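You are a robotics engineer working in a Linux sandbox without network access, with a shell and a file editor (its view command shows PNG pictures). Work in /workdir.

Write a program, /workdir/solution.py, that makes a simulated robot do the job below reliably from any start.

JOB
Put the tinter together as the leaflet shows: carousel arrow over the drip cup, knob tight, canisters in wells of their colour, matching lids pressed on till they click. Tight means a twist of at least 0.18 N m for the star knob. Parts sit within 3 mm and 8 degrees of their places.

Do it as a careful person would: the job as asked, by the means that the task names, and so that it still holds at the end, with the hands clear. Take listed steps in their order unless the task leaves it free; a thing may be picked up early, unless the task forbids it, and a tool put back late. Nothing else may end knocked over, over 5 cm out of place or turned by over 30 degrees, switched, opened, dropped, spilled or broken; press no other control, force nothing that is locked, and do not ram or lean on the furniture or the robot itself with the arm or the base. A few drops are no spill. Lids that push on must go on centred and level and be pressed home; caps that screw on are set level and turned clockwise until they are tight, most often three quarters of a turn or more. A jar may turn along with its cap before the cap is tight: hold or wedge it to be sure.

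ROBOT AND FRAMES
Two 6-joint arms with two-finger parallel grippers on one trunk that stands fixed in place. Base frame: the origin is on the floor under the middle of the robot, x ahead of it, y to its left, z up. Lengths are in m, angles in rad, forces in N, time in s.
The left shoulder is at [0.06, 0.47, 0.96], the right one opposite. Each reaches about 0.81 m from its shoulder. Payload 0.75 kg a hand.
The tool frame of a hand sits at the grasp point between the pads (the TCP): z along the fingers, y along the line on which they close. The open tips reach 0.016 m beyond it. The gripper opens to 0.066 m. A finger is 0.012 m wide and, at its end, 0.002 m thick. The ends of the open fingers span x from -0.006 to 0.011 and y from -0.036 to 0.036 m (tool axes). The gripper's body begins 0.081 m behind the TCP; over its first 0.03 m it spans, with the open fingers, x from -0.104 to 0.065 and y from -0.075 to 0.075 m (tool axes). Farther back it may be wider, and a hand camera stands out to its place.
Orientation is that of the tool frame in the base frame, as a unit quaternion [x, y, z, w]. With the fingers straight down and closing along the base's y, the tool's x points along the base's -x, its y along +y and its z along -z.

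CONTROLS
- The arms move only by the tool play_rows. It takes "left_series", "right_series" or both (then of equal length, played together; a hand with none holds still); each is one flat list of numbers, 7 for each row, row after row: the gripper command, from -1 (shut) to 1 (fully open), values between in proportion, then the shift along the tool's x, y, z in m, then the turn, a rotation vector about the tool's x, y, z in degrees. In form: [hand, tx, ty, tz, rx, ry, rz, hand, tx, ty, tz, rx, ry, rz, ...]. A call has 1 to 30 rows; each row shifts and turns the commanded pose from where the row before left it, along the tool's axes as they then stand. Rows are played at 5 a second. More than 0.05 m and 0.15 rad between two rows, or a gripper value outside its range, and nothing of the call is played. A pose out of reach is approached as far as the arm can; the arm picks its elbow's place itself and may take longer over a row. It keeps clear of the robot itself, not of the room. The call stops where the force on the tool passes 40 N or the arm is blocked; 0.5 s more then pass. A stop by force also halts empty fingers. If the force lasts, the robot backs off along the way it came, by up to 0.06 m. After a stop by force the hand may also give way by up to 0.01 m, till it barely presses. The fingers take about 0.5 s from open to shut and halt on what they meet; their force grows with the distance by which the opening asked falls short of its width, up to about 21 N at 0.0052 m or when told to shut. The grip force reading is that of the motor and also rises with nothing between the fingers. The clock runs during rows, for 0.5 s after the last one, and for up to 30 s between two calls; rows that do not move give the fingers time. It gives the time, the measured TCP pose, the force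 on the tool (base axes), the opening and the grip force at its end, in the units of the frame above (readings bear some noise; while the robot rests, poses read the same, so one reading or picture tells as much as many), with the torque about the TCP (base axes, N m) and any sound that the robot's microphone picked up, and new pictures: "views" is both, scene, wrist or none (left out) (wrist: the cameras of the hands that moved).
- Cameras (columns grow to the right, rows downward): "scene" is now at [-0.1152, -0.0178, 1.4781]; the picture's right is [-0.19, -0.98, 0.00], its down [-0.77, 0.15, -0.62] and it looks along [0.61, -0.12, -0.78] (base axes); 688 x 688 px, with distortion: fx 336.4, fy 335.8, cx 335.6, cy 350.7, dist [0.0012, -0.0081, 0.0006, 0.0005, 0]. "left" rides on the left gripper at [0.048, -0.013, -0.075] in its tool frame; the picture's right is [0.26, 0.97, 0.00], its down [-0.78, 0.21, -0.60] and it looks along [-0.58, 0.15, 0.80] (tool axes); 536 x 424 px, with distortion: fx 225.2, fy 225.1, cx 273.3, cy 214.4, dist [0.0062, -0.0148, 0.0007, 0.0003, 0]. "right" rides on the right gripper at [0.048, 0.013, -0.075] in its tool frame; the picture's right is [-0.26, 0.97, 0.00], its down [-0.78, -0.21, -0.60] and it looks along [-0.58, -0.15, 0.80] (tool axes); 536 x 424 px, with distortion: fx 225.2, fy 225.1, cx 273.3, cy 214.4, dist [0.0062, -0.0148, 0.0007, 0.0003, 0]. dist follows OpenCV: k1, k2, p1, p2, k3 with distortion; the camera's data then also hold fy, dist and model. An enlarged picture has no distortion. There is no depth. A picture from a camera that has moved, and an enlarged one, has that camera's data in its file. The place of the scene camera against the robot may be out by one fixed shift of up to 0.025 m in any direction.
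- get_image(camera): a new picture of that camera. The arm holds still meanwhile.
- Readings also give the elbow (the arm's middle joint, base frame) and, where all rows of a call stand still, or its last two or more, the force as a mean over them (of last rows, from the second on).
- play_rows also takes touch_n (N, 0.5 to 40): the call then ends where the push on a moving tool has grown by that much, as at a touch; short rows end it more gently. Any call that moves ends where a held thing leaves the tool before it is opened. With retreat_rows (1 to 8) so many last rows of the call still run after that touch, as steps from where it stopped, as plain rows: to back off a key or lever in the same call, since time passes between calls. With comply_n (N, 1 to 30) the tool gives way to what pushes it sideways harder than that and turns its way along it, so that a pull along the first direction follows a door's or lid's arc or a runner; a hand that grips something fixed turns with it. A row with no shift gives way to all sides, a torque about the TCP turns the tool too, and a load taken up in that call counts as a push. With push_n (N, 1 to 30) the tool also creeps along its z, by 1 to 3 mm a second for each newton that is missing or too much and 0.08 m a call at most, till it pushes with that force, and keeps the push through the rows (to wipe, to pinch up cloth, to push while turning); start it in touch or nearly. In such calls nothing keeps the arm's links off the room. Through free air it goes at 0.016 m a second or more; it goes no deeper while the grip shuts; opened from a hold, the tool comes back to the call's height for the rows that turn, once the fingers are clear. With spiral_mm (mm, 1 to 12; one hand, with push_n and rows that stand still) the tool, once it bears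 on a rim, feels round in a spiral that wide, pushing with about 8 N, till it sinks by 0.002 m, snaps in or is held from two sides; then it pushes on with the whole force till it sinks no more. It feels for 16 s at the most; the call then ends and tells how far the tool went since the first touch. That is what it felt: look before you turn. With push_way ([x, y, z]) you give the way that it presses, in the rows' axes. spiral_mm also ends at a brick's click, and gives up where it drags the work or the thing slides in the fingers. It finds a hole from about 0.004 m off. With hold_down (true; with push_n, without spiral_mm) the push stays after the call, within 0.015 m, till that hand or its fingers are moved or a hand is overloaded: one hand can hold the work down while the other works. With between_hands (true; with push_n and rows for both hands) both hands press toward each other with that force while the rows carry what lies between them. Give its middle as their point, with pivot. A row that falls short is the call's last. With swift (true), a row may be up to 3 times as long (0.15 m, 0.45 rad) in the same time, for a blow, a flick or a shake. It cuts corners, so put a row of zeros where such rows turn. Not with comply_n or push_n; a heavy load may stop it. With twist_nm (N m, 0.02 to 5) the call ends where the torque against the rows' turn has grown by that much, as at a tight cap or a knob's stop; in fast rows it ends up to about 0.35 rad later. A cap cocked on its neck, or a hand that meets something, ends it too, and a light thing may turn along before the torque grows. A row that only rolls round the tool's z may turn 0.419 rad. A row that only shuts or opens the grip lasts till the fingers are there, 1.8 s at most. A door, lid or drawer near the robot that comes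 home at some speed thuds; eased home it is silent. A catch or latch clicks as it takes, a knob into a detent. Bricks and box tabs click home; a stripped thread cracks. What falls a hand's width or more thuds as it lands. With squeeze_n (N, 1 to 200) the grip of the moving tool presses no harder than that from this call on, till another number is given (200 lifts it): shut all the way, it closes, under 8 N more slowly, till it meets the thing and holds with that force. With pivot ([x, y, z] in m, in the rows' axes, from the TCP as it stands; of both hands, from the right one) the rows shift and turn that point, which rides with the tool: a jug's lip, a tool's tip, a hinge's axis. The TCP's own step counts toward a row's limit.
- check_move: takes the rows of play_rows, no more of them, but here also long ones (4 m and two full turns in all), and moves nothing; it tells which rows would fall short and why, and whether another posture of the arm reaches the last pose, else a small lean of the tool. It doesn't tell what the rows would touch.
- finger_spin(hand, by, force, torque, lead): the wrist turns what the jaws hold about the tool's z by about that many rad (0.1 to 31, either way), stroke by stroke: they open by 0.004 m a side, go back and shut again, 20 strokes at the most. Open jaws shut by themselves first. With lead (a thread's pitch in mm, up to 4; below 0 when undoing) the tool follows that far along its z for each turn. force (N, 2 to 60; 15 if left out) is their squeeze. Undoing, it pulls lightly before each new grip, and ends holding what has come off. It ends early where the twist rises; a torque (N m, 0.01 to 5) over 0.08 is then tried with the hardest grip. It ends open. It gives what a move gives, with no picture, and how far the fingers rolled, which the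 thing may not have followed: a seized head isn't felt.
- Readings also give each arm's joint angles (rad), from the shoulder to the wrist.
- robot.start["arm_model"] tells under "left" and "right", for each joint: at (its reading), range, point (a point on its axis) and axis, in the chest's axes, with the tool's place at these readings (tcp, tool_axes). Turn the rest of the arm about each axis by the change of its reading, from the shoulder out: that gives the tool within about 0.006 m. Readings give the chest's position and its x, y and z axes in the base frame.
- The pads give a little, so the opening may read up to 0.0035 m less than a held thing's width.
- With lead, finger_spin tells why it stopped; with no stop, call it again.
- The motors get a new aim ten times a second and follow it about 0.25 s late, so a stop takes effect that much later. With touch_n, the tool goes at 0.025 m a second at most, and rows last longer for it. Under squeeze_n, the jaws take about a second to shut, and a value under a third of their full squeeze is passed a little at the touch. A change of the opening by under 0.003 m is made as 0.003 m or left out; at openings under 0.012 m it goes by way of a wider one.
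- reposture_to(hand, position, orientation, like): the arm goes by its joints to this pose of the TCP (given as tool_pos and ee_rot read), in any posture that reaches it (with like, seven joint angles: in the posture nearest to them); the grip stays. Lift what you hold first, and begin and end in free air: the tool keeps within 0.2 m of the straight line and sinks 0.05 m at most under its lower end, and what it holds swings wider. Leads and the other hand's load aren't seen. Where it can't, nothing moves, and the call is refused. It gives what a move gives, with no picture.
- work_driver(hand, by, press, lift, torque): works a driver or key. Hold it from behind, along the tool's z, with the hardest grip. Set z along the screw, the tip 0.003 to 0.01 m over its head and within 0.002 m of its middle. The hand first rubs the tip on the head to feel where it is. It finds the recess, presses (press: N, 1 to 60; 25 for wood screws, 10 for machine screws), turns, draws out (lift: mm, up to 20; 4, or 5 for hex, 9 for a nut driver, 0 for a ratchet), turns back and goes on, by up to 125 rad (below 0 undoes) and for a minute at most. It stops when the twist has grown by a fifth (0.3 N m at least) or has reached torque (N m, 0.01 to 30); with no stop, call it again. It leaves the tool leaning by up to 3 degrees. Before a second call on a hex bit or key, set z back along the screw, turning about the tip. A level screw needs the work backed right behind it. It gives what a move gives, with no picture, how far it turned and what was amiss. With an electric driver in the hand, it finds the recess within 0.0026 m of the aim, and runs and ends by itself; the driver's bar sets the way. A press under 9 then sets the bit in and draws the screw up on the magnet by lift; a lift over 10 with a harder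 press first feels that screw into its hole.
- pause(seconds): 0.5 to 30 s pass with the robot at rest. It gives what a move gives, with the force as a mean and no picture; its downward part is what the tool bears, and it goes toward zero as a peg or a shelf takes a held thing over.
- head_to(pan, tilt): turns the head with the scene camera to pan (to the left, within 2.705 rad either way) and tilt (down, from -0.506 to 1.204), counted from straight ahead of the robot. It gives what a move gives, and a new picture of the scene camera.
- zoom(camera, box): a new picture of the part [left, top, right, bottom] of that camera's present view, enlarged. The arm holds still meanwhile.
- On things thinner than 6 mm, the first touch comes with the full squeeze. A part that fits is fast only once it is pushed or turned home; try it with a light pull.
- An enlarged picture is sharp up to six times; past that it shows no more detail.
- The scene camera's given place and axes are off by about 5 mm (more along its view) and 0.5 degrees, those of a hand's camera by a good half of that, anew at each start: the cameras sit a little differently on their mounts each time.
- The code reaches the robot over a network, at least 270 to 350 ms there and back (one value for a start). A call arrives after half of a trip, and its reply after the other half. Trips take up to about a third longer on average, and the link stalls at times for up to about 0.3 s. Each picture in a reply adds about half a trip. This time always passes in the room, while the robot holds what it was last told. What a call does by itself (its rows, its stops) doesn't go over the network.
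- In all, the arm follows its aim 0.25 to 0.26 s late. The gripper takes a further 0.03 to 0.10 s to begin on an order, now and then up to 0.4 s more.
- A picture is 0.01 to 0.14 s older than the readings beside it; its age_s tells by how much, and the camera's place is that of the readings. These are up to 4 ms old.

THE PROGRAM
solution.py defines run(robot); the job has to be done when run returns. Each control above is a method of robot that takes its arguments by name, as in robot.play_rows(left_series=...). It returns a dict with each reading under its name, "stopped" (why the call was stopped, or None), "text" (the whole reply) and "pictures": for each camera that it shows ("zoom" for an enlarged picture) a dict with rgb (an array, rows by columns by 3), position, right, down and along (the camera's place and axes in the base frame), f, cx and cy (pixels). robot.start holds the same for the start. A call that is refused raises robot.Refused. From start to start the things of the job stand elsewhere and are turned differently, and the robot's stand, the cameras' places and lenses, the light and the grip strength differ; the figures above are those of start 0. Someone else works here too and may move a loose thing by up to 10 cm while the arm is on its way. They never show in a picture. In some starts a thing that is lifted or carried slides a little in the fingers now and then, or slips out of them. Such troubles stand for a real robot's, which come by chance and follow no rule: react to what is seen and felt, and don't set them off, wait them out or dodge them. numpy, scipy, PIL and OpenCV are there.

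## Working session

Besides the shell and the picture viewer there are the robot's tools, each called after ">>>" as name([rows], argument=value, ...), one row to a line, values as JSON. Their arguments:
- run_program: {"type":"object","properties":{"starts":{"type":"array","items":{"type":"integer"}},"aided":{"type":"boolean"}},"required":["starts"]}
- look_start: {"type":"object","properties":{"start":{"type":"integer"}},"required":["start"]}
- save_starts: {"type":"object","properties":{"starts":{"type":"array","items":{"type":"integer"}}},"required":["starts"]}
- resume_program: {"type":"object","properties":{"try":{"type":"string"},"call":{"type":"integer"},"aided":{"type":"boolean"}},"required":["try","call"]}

Start 0 reads:
time_s: 0.0
left_tool_pos: [0.2855, 0.045, 1.0445]
left_ee_rot: [0.003, 1.0, 0.01, -0.005]
left_contact_force: [0.1, 0.3, 0.3]
left_wrist_torque: [0.0, -0.03, -0.02]
left_gripper_width: 0.0661
left_grasp_force: 0.1
left_joint angles: [1.082, 0.468, 0.0, 0.956, 0.002, 1.738, 1.077]
left_elbow: [0.1479, 0.303, 1.2012]
right_tool_pos: [0.2381, -0.7823, 1.1051]
right_ee_rot: [0.001, 1.0, 0.01, -0.005]
right_contact_force: [-0.7, -0.1, -0.1]
right_wrist_torque: [0.0, -0.01, 0.0]
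right_gripper_width: 0.0661
right_grasp_force: 0.0
right_joint angles: [-1.052, 0.026, 0.0, 1.389, -0.002, 1.747, -1.052]
right_elbow: [0.0931, -0.5289, 1.2582]
chest position: [0.0002, -0.0001, 0.9599]
chest axes: [[1.0, 0.0, 0.0], [0.0, 1.0, 0.0], [0.0, 0.0, 1.0]]
head pan, tilt: [-0.19, 0.895]
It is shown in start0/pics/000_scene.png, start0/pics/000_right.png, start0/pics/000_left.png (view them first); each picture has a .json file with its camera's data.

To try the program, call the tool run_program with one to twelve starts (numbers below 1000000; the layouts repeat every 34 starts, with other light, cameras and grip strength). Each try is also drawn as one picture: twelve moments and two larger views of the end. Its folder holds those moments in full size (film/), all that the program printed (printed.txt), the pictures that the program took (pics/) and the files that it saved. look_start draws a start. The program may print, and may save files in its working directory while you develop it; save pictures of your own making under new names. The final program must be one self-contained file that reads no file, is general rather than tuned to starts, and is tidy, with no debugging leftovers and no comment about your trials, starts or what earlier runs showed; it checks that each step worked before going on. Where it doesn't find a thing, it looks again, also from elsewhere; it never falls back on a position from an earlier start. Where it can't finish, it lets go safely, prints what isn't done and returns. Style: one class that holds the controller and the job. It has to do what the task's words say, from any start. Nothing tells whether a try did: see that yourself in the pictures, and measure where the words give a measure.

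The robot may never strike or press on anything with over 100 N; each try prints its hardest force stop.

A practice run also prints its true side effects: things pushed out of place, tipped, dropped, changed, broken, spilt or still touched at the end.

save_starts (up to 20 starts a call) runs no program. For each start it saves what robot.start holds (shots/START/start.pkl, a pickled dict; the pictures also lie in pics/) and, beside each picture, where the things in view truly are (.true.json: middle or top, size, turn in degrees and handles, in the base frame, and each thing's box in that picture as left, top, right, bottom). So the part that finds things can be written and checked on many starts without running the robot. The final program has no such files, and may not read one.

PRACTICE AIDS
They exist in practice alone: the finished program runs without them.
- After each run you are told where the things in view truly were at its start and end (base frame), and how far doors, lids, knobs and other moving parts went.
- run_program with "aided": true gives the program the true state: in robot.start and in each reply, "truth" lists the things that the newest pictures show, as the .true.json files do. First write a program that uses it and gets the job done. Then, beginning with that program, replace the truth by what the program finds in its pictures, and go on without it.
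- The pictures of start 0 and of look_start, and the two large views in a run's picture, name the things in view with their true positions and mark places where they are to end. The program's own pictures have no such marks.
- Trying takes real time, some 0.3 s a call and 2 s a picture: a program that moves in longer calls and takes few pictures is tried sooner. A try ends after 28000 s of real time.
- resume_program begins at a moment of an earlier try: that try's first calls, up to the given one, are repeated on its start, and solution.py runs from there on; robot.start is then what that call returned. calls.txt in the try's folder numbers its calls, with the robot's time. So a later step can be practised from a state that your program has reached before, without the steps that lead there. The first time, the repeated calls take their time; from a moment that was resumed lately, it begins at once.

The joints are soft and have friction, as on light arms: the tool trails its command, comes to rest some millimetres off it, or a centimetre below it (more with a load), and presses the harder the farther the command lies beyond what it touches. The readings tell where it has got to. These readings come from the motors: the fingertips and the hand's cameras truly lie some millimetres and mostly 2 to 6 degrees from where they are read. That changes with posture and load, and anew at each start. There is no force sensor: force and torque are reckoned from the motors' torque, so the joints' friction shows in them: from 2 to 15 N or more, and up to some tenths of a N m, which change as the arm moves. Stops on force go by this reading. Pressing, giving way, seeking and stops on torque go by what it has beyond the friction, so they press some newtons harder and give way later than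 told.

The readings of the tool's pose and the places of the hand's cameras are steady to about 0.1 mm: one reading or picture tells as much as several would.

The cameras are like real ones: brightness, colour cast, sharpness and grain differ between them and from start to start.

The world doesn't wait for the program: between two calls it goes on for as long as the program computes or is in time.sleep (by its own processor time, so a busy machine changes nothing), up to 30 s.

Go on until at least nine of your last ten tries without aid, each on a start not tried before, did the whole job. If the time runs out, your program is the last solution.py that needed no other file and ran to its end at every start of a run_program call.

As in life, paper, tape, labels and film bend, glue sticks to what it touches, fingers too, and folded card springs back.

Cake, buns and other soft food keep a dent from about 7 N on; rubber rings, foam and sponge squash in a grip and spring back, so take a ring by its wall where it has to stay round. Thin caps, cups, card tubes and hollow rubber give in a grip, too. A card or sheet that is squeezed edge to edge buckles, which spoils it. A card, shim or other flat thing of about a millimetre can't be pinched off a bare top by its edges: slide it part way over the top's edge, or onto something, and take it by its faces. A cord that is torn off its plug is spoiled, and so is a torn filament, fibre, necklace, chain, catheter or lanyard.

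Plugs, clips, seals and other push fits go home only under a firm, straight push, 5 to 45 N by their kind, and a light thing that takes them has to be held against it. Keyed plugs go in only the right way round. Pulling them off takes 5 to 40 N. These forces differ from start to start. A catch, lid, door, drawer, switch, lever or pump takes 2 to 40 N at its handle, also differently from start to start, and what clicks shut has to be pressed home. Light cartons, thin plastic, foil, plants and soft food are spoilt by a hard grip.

```bash
cd /workdir; ls -laR . | head -50; cat start0/pics/*.json; nproc; free -g; python3 -c "import sys, numpy, scipy, cv2, PIL; print(sys.version, numpy.__version__, scipy.__version__, cv2.__version__, PIL.__version__)"; pip list 2>/dev/null
```

```text
.:
total 16
drwxr-xr-x  4 agent agent 4096 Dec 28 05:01 .
drwxr-xr-x 22 root  root  4096 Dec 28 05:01 ..
drwxr-xr-x  2 agent agent 4096 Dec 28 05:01 pics
drwxr-xr-x  3 agent agent 4096 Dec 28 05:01 start0

./pics:
total 8
drwxr-xr-x 2 agent agent 4096 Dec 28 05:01 .
drwxr-xr-x 4 agent agent 4096 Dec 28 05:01 ..

./start0:
total 12
drwxr-xr-x 3 agent agent 4096 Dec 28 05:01 .
drwxr-xr-x 4 agent agent 4096 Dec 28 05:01 ..
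drwxr-xr-x 2 agent agent 4096 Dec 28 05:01 pics

./start0/pics:
total 1300
drwxr-xr-x 2 agent agent   4096 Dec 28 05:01 .
drwxr-xr-x 3 agent agent   4096 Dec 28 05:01 ..
-rw-r--r-- 1 agent agent    273 Jan  1  1970 000_left.json
-rw-r--r-- 1 agent agent 367471 Jan  1  1970 000_left.png
-rw-r--r-- 1 agent agent    277 Jan  1  1970 000_right.json
-rw-r--r-- 1 agent agent 294158 Jan  1  1970 000_right.png
-rw-r--r-- 1 agent agent    278 Jan  1  1970 000_scene.json
-rw-r--r-- 1 agent agent 645402 Jan  1  1970 000_scene.png
{"position": [0.2381, 0.0311, 1.1195], "right": [-0.251, 0.9678, 0.021], "down": [0.7838, 0.1905, 0.591], "along": [0.5679, 0.1649, -0.8064], "f": 225.2, "cx": 273.3, "cy": 214.4, "fy": 225.1, "dist": [0.0062, -0.0148, 0.0007, 0.0003, 0], "model": "radial", "age_s": 0.032}{"position": [0.1902, -0.771, 1.1789], "right": [0.2576, 0.9661, 0.0148], "down": [0.7828, -0.2177, 0.5829], "along": [0.5664, -0.1386, -0.8124], "f": 225.2, "cx": 273.3, "cy": 214.4, "fy": 225.1, "dist": [0.0062, -0.0148, 0.0007, 0.0003, 0], "model": "radial", "age_s": 0.026}{"position": [-0.1152, -0.0178, 1.4781], "right": [-0.1894, -0.9819, 0.0], "down": [-0.7666, 0.1479, -0.6248], "along": [0.6135, -0.1184, -0.7808], "f": 336.4, "cx": 335.6, "cy": 350.7, "fy": 335.8, "dist": [0.0012, -0.0081, 0.0006, 0.0005, 0], "model": "radial", "age_s": 0.04}2
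               total        used        free      shared  buff/cache   available
Mem:               3           0           3           0           0           3
Swap:              0           0           0
3.13.15 (main, Aug  5 2026, 12:25:43) [GCC 15.3.0] 2.3.5 1.16.1 4.12.0 12.3.0
```

View /workdir/start0/pics/000_scene.png

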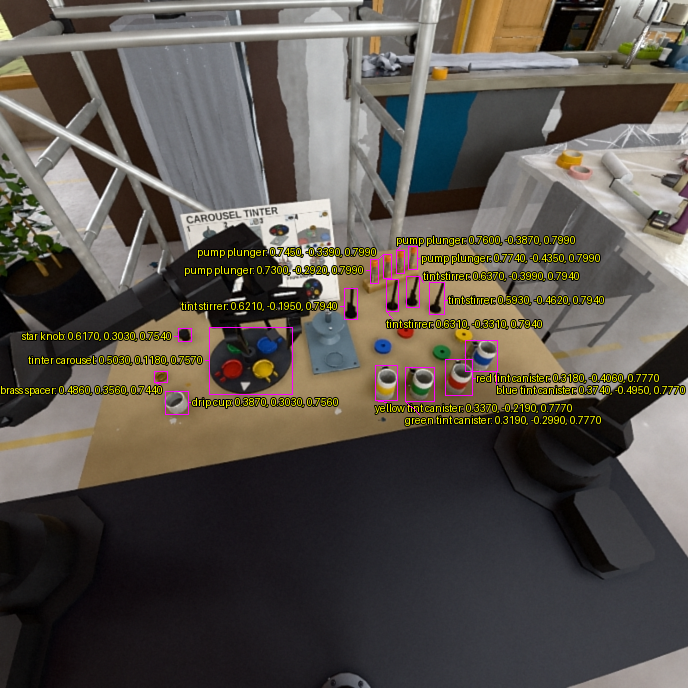

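View /workdir/start0/pics/000_right.png

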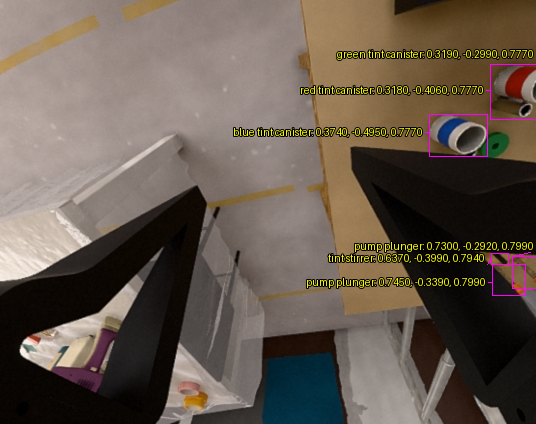

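View /workdir/start0/pics/000_left.png

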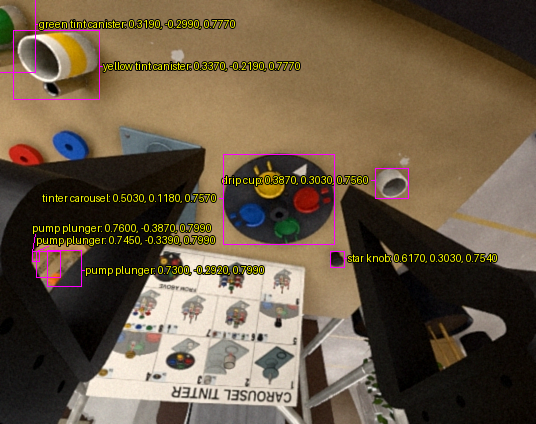

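>>> save_starts(starts=[0,1,2,3,4,5,6,7,8,9,10,11,12,13,14,15,16,17,18,19])

```text
shots/0: start.pkl, pics/000_scene.true.json, pics/000_right.true.json, pics/000_left.true.json
shots/1: start.pkl, pics/000_scene.true.json, pics/000_right.true.json, pics/000_left.true.json
shots/2: start.pkl, pics/000_scene.true.json, pics/000_right.true.json, pics/000_left.true.json
shots/3: start.pkl, pics/000_scene.true.json, pics/000_right.true.json, pics/000_left.true.json
shots/4: start.pkl, pics/000_scene.true.json, pics/000_right.true.json, pics/000_left.true.json
shots/5: start.pkl, pics/000_scene.true.json, pics/000_right.true.json, pics/000_left.true.json
shots/6: start.pkl, pics/000_scene.true.json, pics/000_right.true.json, pics/000_left.true.json
shots/7: start.pkl, pics/000_scene.true.json, pics/000_right.true.json, pics/000_left.true.json
shots/8: start.pkl, pics/000_scene.true.json, pics/000_right.true.json, pics/000_left.true.json
shots/9: start.pkl, pics/000_scene.true.json, pics/000_right.true.json, pics/000_left.true.json
shots/10: start.pkl, pics/000_scene.true.json, pics/000_right.true.json, pics/000_left.true.json
shots/11: start.pkl, pics/000_scene.true.json, pics/000_right.true.json, pics/000_left.true.json
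shots/12: start.pkl, pics/000_scene.true.json, pics/000_right.true.json, pics/000_left.true.json
shots/13: start.pkl, pics/000_scene.true.json, pics/000_right.true.json, pics/000_left.true.json
shots/14: start.pkl, pics/000_scene.true.json, pics/000_right.true.json, pics/000_left.true.json
shots/15: start.pkl, pics/000_scene.true.json, pics/000_right.true.json, pics/000_left.true.json
shots/16: start.pkl, pics/000_scene.true.json, pics/000_right.true.json, pics/000_left.true.json
shots/17: start.pkl, pics/000_scene.true.json, pics/000_right.true.json, pics/000_left.true.json
shots/18: start.pkl, pics/000_scene.true.json, pics/000_right.true.json, pics/000_left.true.json
shots/19: start.pkl, pics/000_scene.true.json, pics/000_right.true.json, pics/000_left.true.json
```

```bash
cd /workdir; ls -R shots | head -40; cat shots/0/pics/*scene.true.json; python3 -c "
import pickle
d=pickle.load(open('shots/0/start.pkl','rb'))
for k,v in d.items():
    if k=='pictures':
        for c,p in v.items(): print(c,{a:(b if a!='rgb' else b.shape) for a,b in p.items()})
    else: print(k, repr(v))
"
```

```text
shots:
0
1
10
11
12
13
14
15
16
17
18
19
2
3
4
5
6
7
8
9

shots/0:
pics
start.pkl

shots/0/pics:
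000_left.json
000_left.png
000_left.true.json
000_right.json
000_right.png
000_right.true.json
000_scene.json
000_scene.png
000_scene.true.json

shots/1:
pics
start.pkl
{"time_s": 0.0, "things": [{"name": "drip cup", "centre": [0.387, 0.303, 0.756], "size": [0.046, 0.046, 0.032], "yaw": -68.0, "tilt": 0, "foot_top_z": [0.74, 0.772], "box": [165, 391, 188, 414]}, {"name": "tinter carousel", "centre": [0.503, 0.118, 0.757], "size": [0.228, 0.228, 0.034], "yaw": -101.0, "tilt": 0, "foot_top_z": [0.74, 0.774], "box": [209, 327, 292, 394]}, {"name": "brass spacer", "centre": [0.486, 0.356, 0.744], "size": [0.03, 0.03, 0.009], "yaw": -81.0, "tilt": 0, "foot_top_z": [0.74, 0.749], "box": [154, 371, 167, 382]}, {"name": "red tint canister", "centre": [0.318, -0.406, 0.777], "size": [0.069, 0.046, 0.075], "yaw": -16.0, "tilt": 0, "foot_top_z": [0.74, 0.815], "box": [445, 359, 472, 395]}, {"name": "tint stirrer", "centre": [0.621, -0.195, 0.794], "size": [0.039, 0.039, 0.108], "yaw": 35.0, "tilt": 0, "foot_top_z": [0.74, 0.848], "box": [344, 288, 357, 319]}, {"name": "pump plunger", "centre": [0.73, -0.292, 0.799], "size": [0.019, 0.019, 0.106], "yaw": -73.0, "tilt": 0, "foot_top_z": [0.746, 0.852], "box": [370, 259, 378, 283]}, {"name": "yellow tint canister", "centre": [0.337, -0.219, 0.777], "size": [0.069, 0.046, 0.075], "yaw": -9.0, "tilt": 0, "foot_top_z": [0.74, 0.815], "box": [375, 365, 397, 400]}, {"name": "tint stirrer", "centre": [0.631, -0.331, 0.794], "size": [0.039, 0.039, 0.108], "yaw": -8.0, "tilt": 0, "foot_top_z": [0.74, 0.848], "box": [386, 279, 398, 311]}, {"name": "pump plunger", "centre": [0.745, -0.339, 0.799], "size": [0.019, 0.019, 0.106], "yaw": -73.0, "tilt": 0, "foot_top_z": [0.746, 0.852], "box": [383, 254, 391, 278]}, {"name": "blue tint canister", "centre":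 [0.374, -0.495, 0.777], "size": [0.069, 0.046, 0.075], "yaw": 27.0, "tilt": 0, "foot_top_z": [0.74, 0.815], "box": [465, 340, 497, 371]}, {"name": "tint stirrer", "centre": [0.637, -0.399, 0.794], "size": [0.039, 0.039, 0.108], "yaw": 5.0, "tilt": 0, "foot_top_z": [0.74, 0.848], "box": [406, 276, 419, 307]}, {"name": "pump plunger", "centre": [0.76, -0.387, 0.799], "size": [0.019, 0.019, 0.106], "yaw": -73.0, "tilt": 0, "foot_top_z": [0.746, 0.852], "box": [396, 250, 404, 273]}, {"name": "green tint canister", "centre": [0.319, -0.299, 0.777], "size": [0.069, 0.046, 0.075], "yaw": 23.0, "tilt": 0, "foot_top_z": [0.74, 0.815], "box": [405, 367, 434, 401]}, {"name": "tint stirrer", "centre": [0.593, -0.462, 0.794], "size": [0.039, 0.039, 0.108], "yaw": -10.0, "tilt": 0, "foot_top_z": [0.74, 0.848], "box": [429, 282, 444, 314]}, {"name": "pump plunger", "centre": [0.774, -0.435, 0.799], "size": [0.019, 0.019, 0.106], "yaw": -73.0, "tilt": 0, "foot_top_z": [0.746, 0.852], "box": [408, 246, 417, 269]}, {"name": "star knob", "centre": [0.617, 0.303, 0.754], "size": [0.032, 0.032, 0.028], "yaw": -74.0, "tilt": 0, "foot_top_z": [0.74, 0.768], "box": [178, 328, 191, 341]}]}stopped None
text 'time_s: 0.0\nleft_tool_pos: [0.2855, 0.045, 1.0445]\nleft_ee_rot: [0.003, 1.0, 0.01, -0.005]\nleft_contact_force: [0.1, 0.3, 0.3]\nleft_wrist_torque: [0.0, -0.03, -0.02]\nleft_gripper_width: 0.0661\nleft_grasp_force: 0.1\nleft_joint angles: [1.082, 0.468, 0.0, 0.956, 0.002, 1.738, 1.077]\nleft_elbow: [0.1479, 0.303, 1.2012]\nright_tool_pos: [0.2381, -0.7823, 1.1051]\nright_ee_rot: [0.001, 1.0, 0.01, -0.005]\nright_contact_force: [-0.7, -0.1, -0.1]\nright_wrist_torque: [0.0, -0.01, 0.0]\nright_gripper_width: 0.0661\nright_grasp_force: 0.0\nright_joint angles: [-1.052, 0.026, 0.0, 1.389, -0.002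, 1.747, -1.052]\nright_elbow: [0.0931, -0.5289, 1.2582]\nchest position: [0.0002, -0.0001, 0.9599]\nchest axes: [[1.0, 0.0, 0.0], [0.0, 1.0, 0.0], [0.0, 0.0, 1.0]]\nhead pan, tilt: [-0.19, 0.895]'
time_s 0.0
left_tool_pos [0.2855, 0.045, 1.0445]
left_ee_rot [0.003, 1.0, 0.01, -0.005]
left_contact_force [0.1, 0.3, 0.3]
left_wrist_torque [0.0, -0.03, -0.02]
left_gripper_width 0.0661
left_grasp_force 0.1
left_joint angles [1.082, 0.468, 0.0, 0.956, 0.002, 1.738, 1.077]
left_elbow [0.1479, 0.303, 1.2012]
right_tool_pos [0.2381, -0.7823, 1.1051]
right_ee_rot [0.001, 1.0, 0.01, -0.005]
right_contact_force [-0.7, -0.1, -0.1]
right_wrist_torque [0.0, -0.01, 0.0]
right_gripper_width 0.0661
right_grasp_force 0.0
right_joint angles [-1.052, 0.026, 0.0, 1.389, -0.002, 1.747, -1.052]
right_elbow [0.0931, -0.5289, 1.2582]
chest position [0.0002, -0.0001, 0.9599]
chest axes [[1.0, 0.0, 0.0], [0.0, 1.0, 0.0], [0.0, 0.0, 1.0]]
head pan, tilt [-0.19, 0.895]
scene {'position': array([-0.1152, -0.0178,  1.4781]), 'right': array([-0.1894, -0.9819,  0.    ]), 'down': array([-0.7666,  0.1479, -0.6248]), 'along': array([ 0.6135, -0.1184, -0.7808]), 'f': 336.4, 'cx': 335.6, 'cy': 350.7, 'fy': 335.8, 'dist': array([ 0.0012, -0.0081,  0.0006,  0.0005,  0.    ]), 'model': 'radial', 'age_s': 0.04, 'rgb': (688, 688, 3)}
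right {'position': array([ 0.1902, -0.771 ,  1.1789]), 'right': array([0.2576, 0.9661, 0.0148]), 'down': array([ 0.7828, -0.2177,  0.5829]), 'along': array([ 0.5664, -0.1386, -0.8124]), 'f': 225.2, 'cx': 273.3, 'cy': 214.4, 'fy': 225.1, 'dist': array([ 0.0062, -0.0148,  0.0007,  0.0003,  0.    ]), 'model': 'radial', 'age_s': 0.026, 'rgb': (424, 536, 3)}
left {'position': array([0.2381, 0.0311, 1.1195]), 'right': array([-0.251 ,  0.9678,  0.021 ]), 'down': array([0.7838, 0.1905, 0.591 ]), 'along': array([ 0.5679,  0.1649, -0.8064]), 'f': 225.2, 'cx': 273.3, 'cy': 214.4, 'fy': 225.1, 'dist': array([ 0.0062, -0.0148,  0.0007,  0.0003,  0.    ]), 'model': 'radial', 'age_s': 0.032, 'rgb': (424, 536, 3)}
arm_model {'left': {'at': [1.08263, 0.46827, 0.0, 0.95714, 0.00105, 1.738, 1.07687], 'range': [[-3.05433, 3.05433], [-1.81514, 1.22173], [0.0, 0.0], [0.03491, 3.10669], [-3.05433, 3.05433], [-1.8326, 2.19911], [-3.05433, 3.05433]], 'point': [[0.06, 0.47, -0.048], [0.06, 0.47, 0.0], [0.06, 0.47, 0.0], [0.1484, 0.3035, 0.2408], [0.2412, 0.1287, 0.2698], [0.2876, 0.0413, 0.2843], [0.2864, 0.0433, 0.1796]], 'axis': [[0.0, 0.0, -1.0], [0.8832, 0.4689, 0.0], [0.0, 0.0, 0.0], [0.8832, 0.4689, 0.0], [-0.464, 0.8739, -0.145], [0.8833, 0.4688, -0.001], [0.0111, -0.0187, 0.9998]], 'slides': [False, False, False, False, False, False, False], 'tcp': [0.2855, 0.0451, 0.0846], 'tool_axes': [[-0.9999, 0.005, 0.0104], [0.0052, 0.9998, 0.0187], [-0.0103, 0.0187, -0.9998]]}, 'right': {'at': [-1.05261, 0.02688, 0.0, 1.38928, -0.00105, 1.74777, -1.05174], 'range': [[-3.05433, 3.05433], [-1.81514, 1.22173], [0.0, 0.0], [0.03491, 3.10669], [-3.05433, 3.05433], [-1.8326, 2.19911], [-3.05433, 3.05433]], 'point': [[0.06, -0.47, -0.0481], [0.06, -0.47, 0.0], [0.06, -0.47, 0.0], [0.0935, -0.5287, 0.2983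], [0.1913, -0.7004, 0.3291], [0.2403, -0.7862, 0.3445], [0.239, -0.7842, 0.2398]], 'axis': [[0.0, 0.0, 1.0], [0.8688, 0.4952, 0.0], [0.0, 0.0, 0.0], [0.8688, 0.4952, 0.0], [0.4893, -0.8584, 0.1542], [0.8688, 0.4951, -0.001], [-0.0119, 0.0188, -0.9998]], 'slides': [False, False, False, False, False, False, False], 'tcp': [0.238, -0.7825, 0.1449], 'tool_axes': [[-0.9999, 0.0018, 0.0112], [0.002, 0.9998, 0.0188], [-0.0111, 0.0188, -0.9998]]}}
```

>>> save_starts(starts=[20,21,22,23,24,25,26,27,28,29,30,31,32,33])

```text
shots/20: start.pkl, pics/000_scene.true.json, pics/000_right.true.json, pics/000_left.true.json
shots/21: start.pkl, pics/000_scene.true.json, pics/000_right.true.json, pics/000_left.true.json
shots/22: start.pkl, pics/000_scene.true.json, pics/000_right.true.json, pics/000_left.true.json
shots/23: start.pkl, pics/000_scene.true.json, pics/000_right.true.json, pics/000_left.true.json
shots/24: start.pkl, pics/000_scene.true.json, pics/000_right.true.json, pics/000_left.true.json
shots/25: start.pkl, pics/000_scene.true.json, pics/000_right.true.json, pics/000_left.true.json
shots/26: start.pkl, pics/000_scene.true.json, pics/000_right.true.json, pics/000_left.true.json
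shots/27: start.pkl, pics/000_scene.true.json, pics/000_right.true.json, pics/000_left.true.json
shots/28: start.pkl, pics/000_scene.true.json, pics/000_right.true.json, pics/000_left.true.json
shots/29: start.pkl, pics/000_scene.true.json, pics/000_right.true.json, pics/000_left.true.json
shots/30: start.pkl, pics/000_scene.true.json, pics/000_right.true.json, pics/000_left.true.json
shots/31: start.pkl, pics/000_scene.true.json, pics/000_right.true.json, pics/000_left.true.json
shots/32: start.pkl, pics/000_scene.true.json, pics/000_right.true.json, pics/000_left.true.json
shots/33: start.pkl, pics/000_scene.true.json, pics/000_right.true.json, pics/000_left.true.json
```

```bash
cd /workdir; python3 -c "
from PIL import Image
for b in range(2):
    W=Image.new('RGB',(688*3,500*3))
    for i in range(9):
        s=b*9+i
        W.paste(Image.open(f'shots/{s}/pics/000_scene.png').crop((0,80,688,580)),((i%3)*688,(i//3)*500))
    W.save(f'pics/m{b}.png')
"
```

```text
(no output)
```

View /workdir/pics/m0.png

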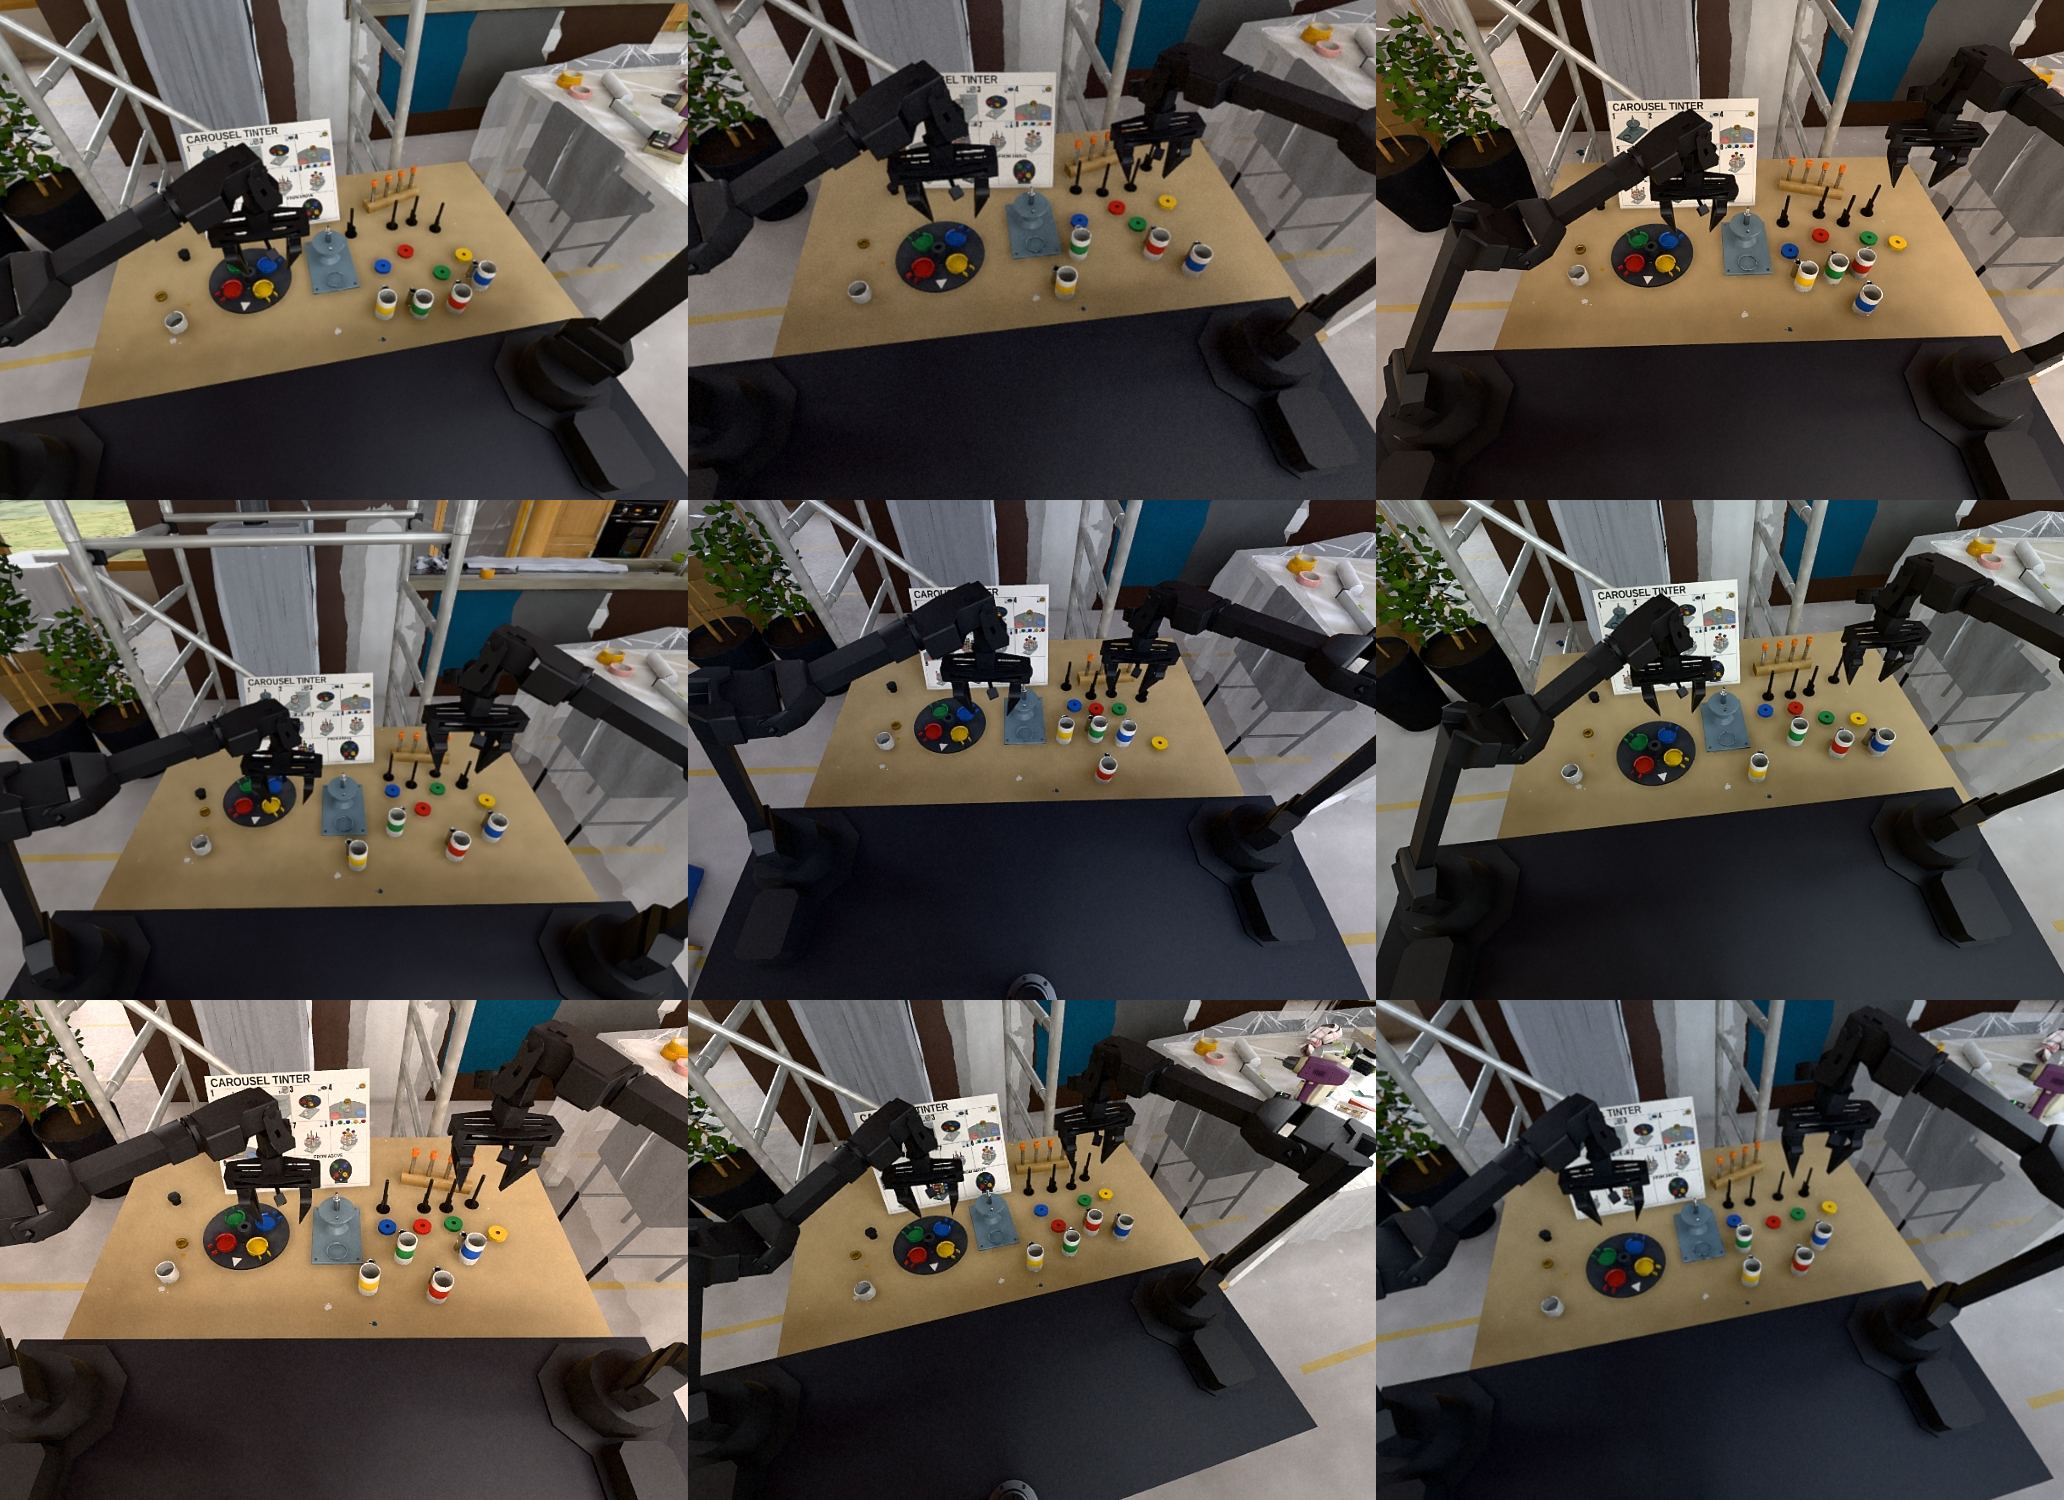

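View /workdir/pics/m1.png

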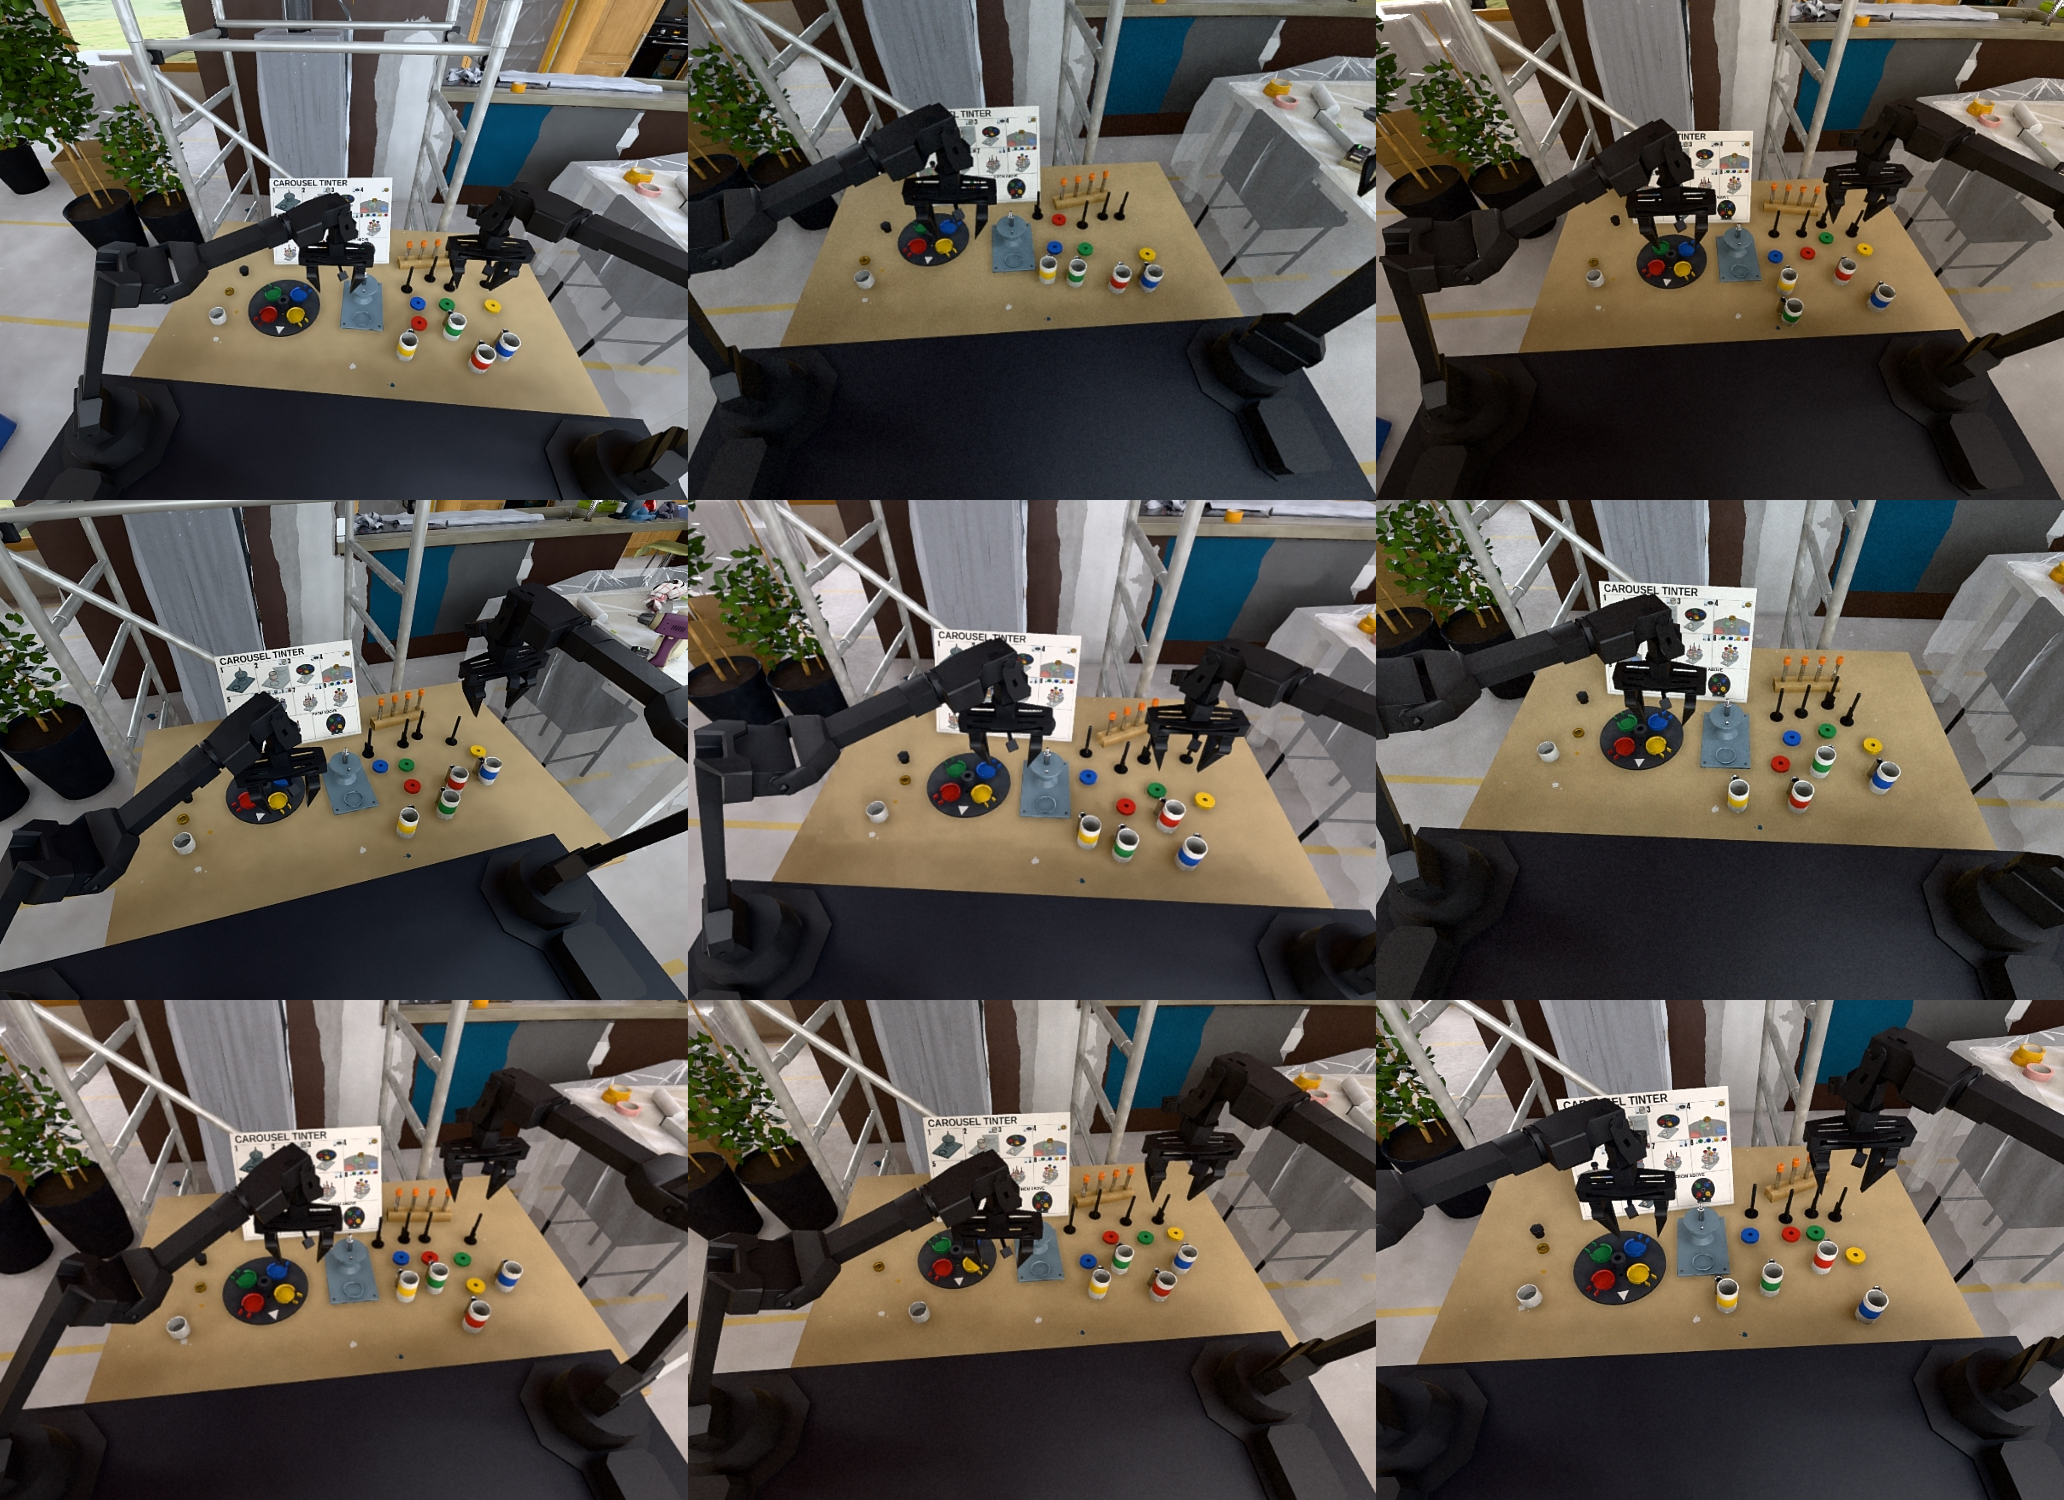

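```bash
cd /workdir; cat > solution.py <<'EOF'
import numpy as np, json
from PIL import Image
def run(robot):
    print(robot.start.get('truth'))
    r=robot.reposture_to(hand='left', position=[0.3,0.6,1.1], orientation=[0,1,0,0])
    print(r['text'])
    r=robot.get_image(camera='scene')
    print(r.keys())
    for box in ([175,190,345,360],[180,200,265,285],[255,195,340,280],[190,250,275,335],[260,240,345,325],
                [200,310,300,410],[290,290,390,390],[340,235,450,345],[365,320,505,410],[140,320,230,420]):
        r=robot.zoom(camera='scene', box=box)
        print({k:(v if k!='rgb' else v.shape) for k,v in r['pictures']['zoom'].items()})
    print(r['text'])
    print(r.get('truth'))
EOF
```

```text
(no output)
```

>>> run_program(starts=[0], aided=true)

```text
start 0: the program ran to its end; ended at 8 s after 12 calls; force stops 0; side effects: none; picture: runs/003_start0/film.png
truly, at the start (base frame, m): drip cup middle [0.387, 0.303, 0.756], turned -68.0 degrees; tinter carousel middle [0.503, 0.118, 0.757], turned -101.0 degrees; brass spacer middle [0.486, 0.356, 0.744], turned -81.0 degrees; red tint canister middle [0.318, -0.406, 0.777], turned -16.0 degrees; tint stirrer middle [0.621, -0.195, 0.794], turned 35.0 degrees; pump plunger middle [0.73, -0.292, 0.799], turned -73.0 degrees; yellow tint canister middle [0.337, -0.219, 0.777], turned -9.0 degrees; tint stirrer middle [0.631, -0.331, 0.794], turned -8.0 degrees; pump plunger middle [0.745, -0.339, 0.799], turned -73.0 degrees; blue tint canister middle [0.374, -0.495, 0.777], turned 27.0 degrees; tint stirrer middle [0.637, -0.399, 0.794], turned 5.0 degrees; pump plunger middle [0.76, -0.387, 0.799], turned -73.0 degrees; green tint canister middle [0.319, -0.299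, 0.777], turned 23.0 degrees; tint stirrer middle [0.593, -0.462, 0.794], turned -10.0 degrees; pump plunger middle [0.774, -0.435, 0.799], turned -73.0 degrees; star knob middle [0.617, 0.303, 0.754], turned -74.0 degrees
truly, at the end (base frame, m): drip cup middle [0.387, 0.303, 0.756], turned -68.0 degrees; tinter carousel middle [0.503, 0.118, 0.757], turned -101.0 degrees; brass spacer middle [0.486, 0.356, 0.744], turned -81.0 degrees; red tint canister middle [0.318, -0.406, 0.777], turned -16.0 degrees; tint stirrer middle [0.621, -0.195, 0.794], turned 35.0 degrees; pump plunger middle [0.73, -0.292, 0.799], turned -73.0 degrees; yellow tint canister middle [0.337, -0.219, 0.777], turned -9.0 degrees; tint stirrer middle [0.631, -0.331, 0.794], turned -8.0 degrees; pump plunger middle [0.745, -0.339, 0.799], turned -73.0 degrees; blue tint canister middle [0.374, -0.495, 0.777], turned 27.0 degrees; tint stirrer middle [0.637, -0.399, 0.794], turned 5.0 degrees; pump plunger middle [0.76, -0.387, 0.799], turned -73.0 degrees; green tint canister middle [0.319, -0.299, 0.777], turned 23.0 degrees; tint stirrer middle [0.593, -0.462, 0.794], turned -10.0 degrees; pump plunger middle [0.774, -0.435, 0.799], turned -73.0 degrees; star knob middle [0.617, 0.303, 0.754], turned -74.0 degrees
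long': array([ 0.6135, -0.1184, -0.7808]), 'f': 2307.9, 'cx': 1378.3, 'cy': 211.5, 'age_s': 0.031, 'rgb': (688, 688, 3)}
6.86 times; it has an f, cx and cy of its own
[{'name': 'drip cup', 'centre': [0.387, 0.303, 0.756], 'size': [0.046, 0.046, 0.032], 'yaw': -68.0, 'tilt': 0, 'foot_top_z': [0.74, 0.772]}, {'name': 'tinter carousel', 'centre': [0.503, 0.118, 0.757], 'size': [0.228, 0.228, 0.034], 'yaw': -101.0, 'tilt': 0, 'foot_top_z': [0.74, 0.774]}, {'name': 'brass spacer', 'centre': [0.486, 0.356, 0.744], 'size': [0.03, 0.03, 0.009], 'yaw': -81.0, 'tilt': 0, 'foot_top_z': [0.74, 0.749]}, {'name': 'red tint canister', 'centre': [0.318, -0.406, 0.777], 'size': [0.069, 0.046, 0.075], 'yaw': -16.0, 'tilt': 0, 'foot_top_z': [0.74, 0.815]}, {'name': 'tint stirrer', 'centre': [0.621, -0.195, 0.794], 'size': [0.039, 0.039, 0.108], 'yaw': 35.0, 'tilt': 0, 'foot_top_z': [0.74, 0.848]}, {'name': 'pump plunger', 'centre': [0.73, -0.292, 0.799], 'size': [0.019, 0.019, 0.106], 'yaw': -73.0, 'tilt': 0, 'foot_top_z': [0.746, 0.852]}, {'name': 'yellow tint canister', 'centre': [0.337, -0.219, 0.777], 'size': [0.069, 0.046, 0.075], 'yaw': -9.0, 'tilt': 0, 'foot_top_z': [0.74, 0.815]}, {'name': 'tint stirrer', 'centre': [0.631, -0.331, 0.794], 'size': [0.039, 0.039, 0.108], 'yaw': -8.0, 'tilt': 0, 'foot_top_z': [0.74, 0.848]}, {'name': 'pump plunger', 'centre': [0.745, -0.339, 0.799], 'size': [0.019, 0.019, 0.106], 'yaw': -73.0, 'tilt': 0, 'foot_top_z': [0.746, 0.852]}, {'name': 'blue tint canister', 'centre': [0.374, -0.495, 0.777], 'size': [0.069, 0.046, 0.075], 'yaw': 27.0, 'tilt': 0, 'foot_top_z': [0.74, 0.815]}, {'name': 'tint stirrer', 'centre': [0.637, -0.399, 0.794], 'size': [0.039, 0.039, 0.108], 'yaw': 5.0, 'tilt': 0, 'foot_top_z': [0.74, 0.848]}, {'name': 'pump plunger', 'centre':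 [0.76, -0.387, 0.799], 'size': [0.019, 0.019, 0.106], 'yaw': -73.0, 'tilt': 0, 'foot_top_z': [0.746, 0.852]}, {'name': 'green tint canister', 'centre': [0.319, -0.299, 0.777], 'size': [0.069, 0.046, 0.075], 'yaw': 23.0, 'tilt': 0, 'foot_top_z': [0.74, 0.815]}, {'name': 'tint stirrer', 'centre': [0.593, -0.462, 0.794], 'size': [0.039, 0.039, 0.108], 'yaw': -10.0, 'tilt': 0, 'foot_top_z': [0.74, 0.848]}, {'name': 'pump plunger', 'centre': [0.774, -0.435, 0.799], 'size': [0.019, 0.019, 0.106], 'yaw': -73.0, 'tilt': 0, 'foot_top_z': [0.746, 0.852]}, {'name': 'star knob', 'centre': [0.617, 0.303, 0.754], 'size': [0.032, 0.032, 0.028], 'yaw': -74.0, 'tilt': 0, 'foot_top_z': [0.74, 0.768]}]
```

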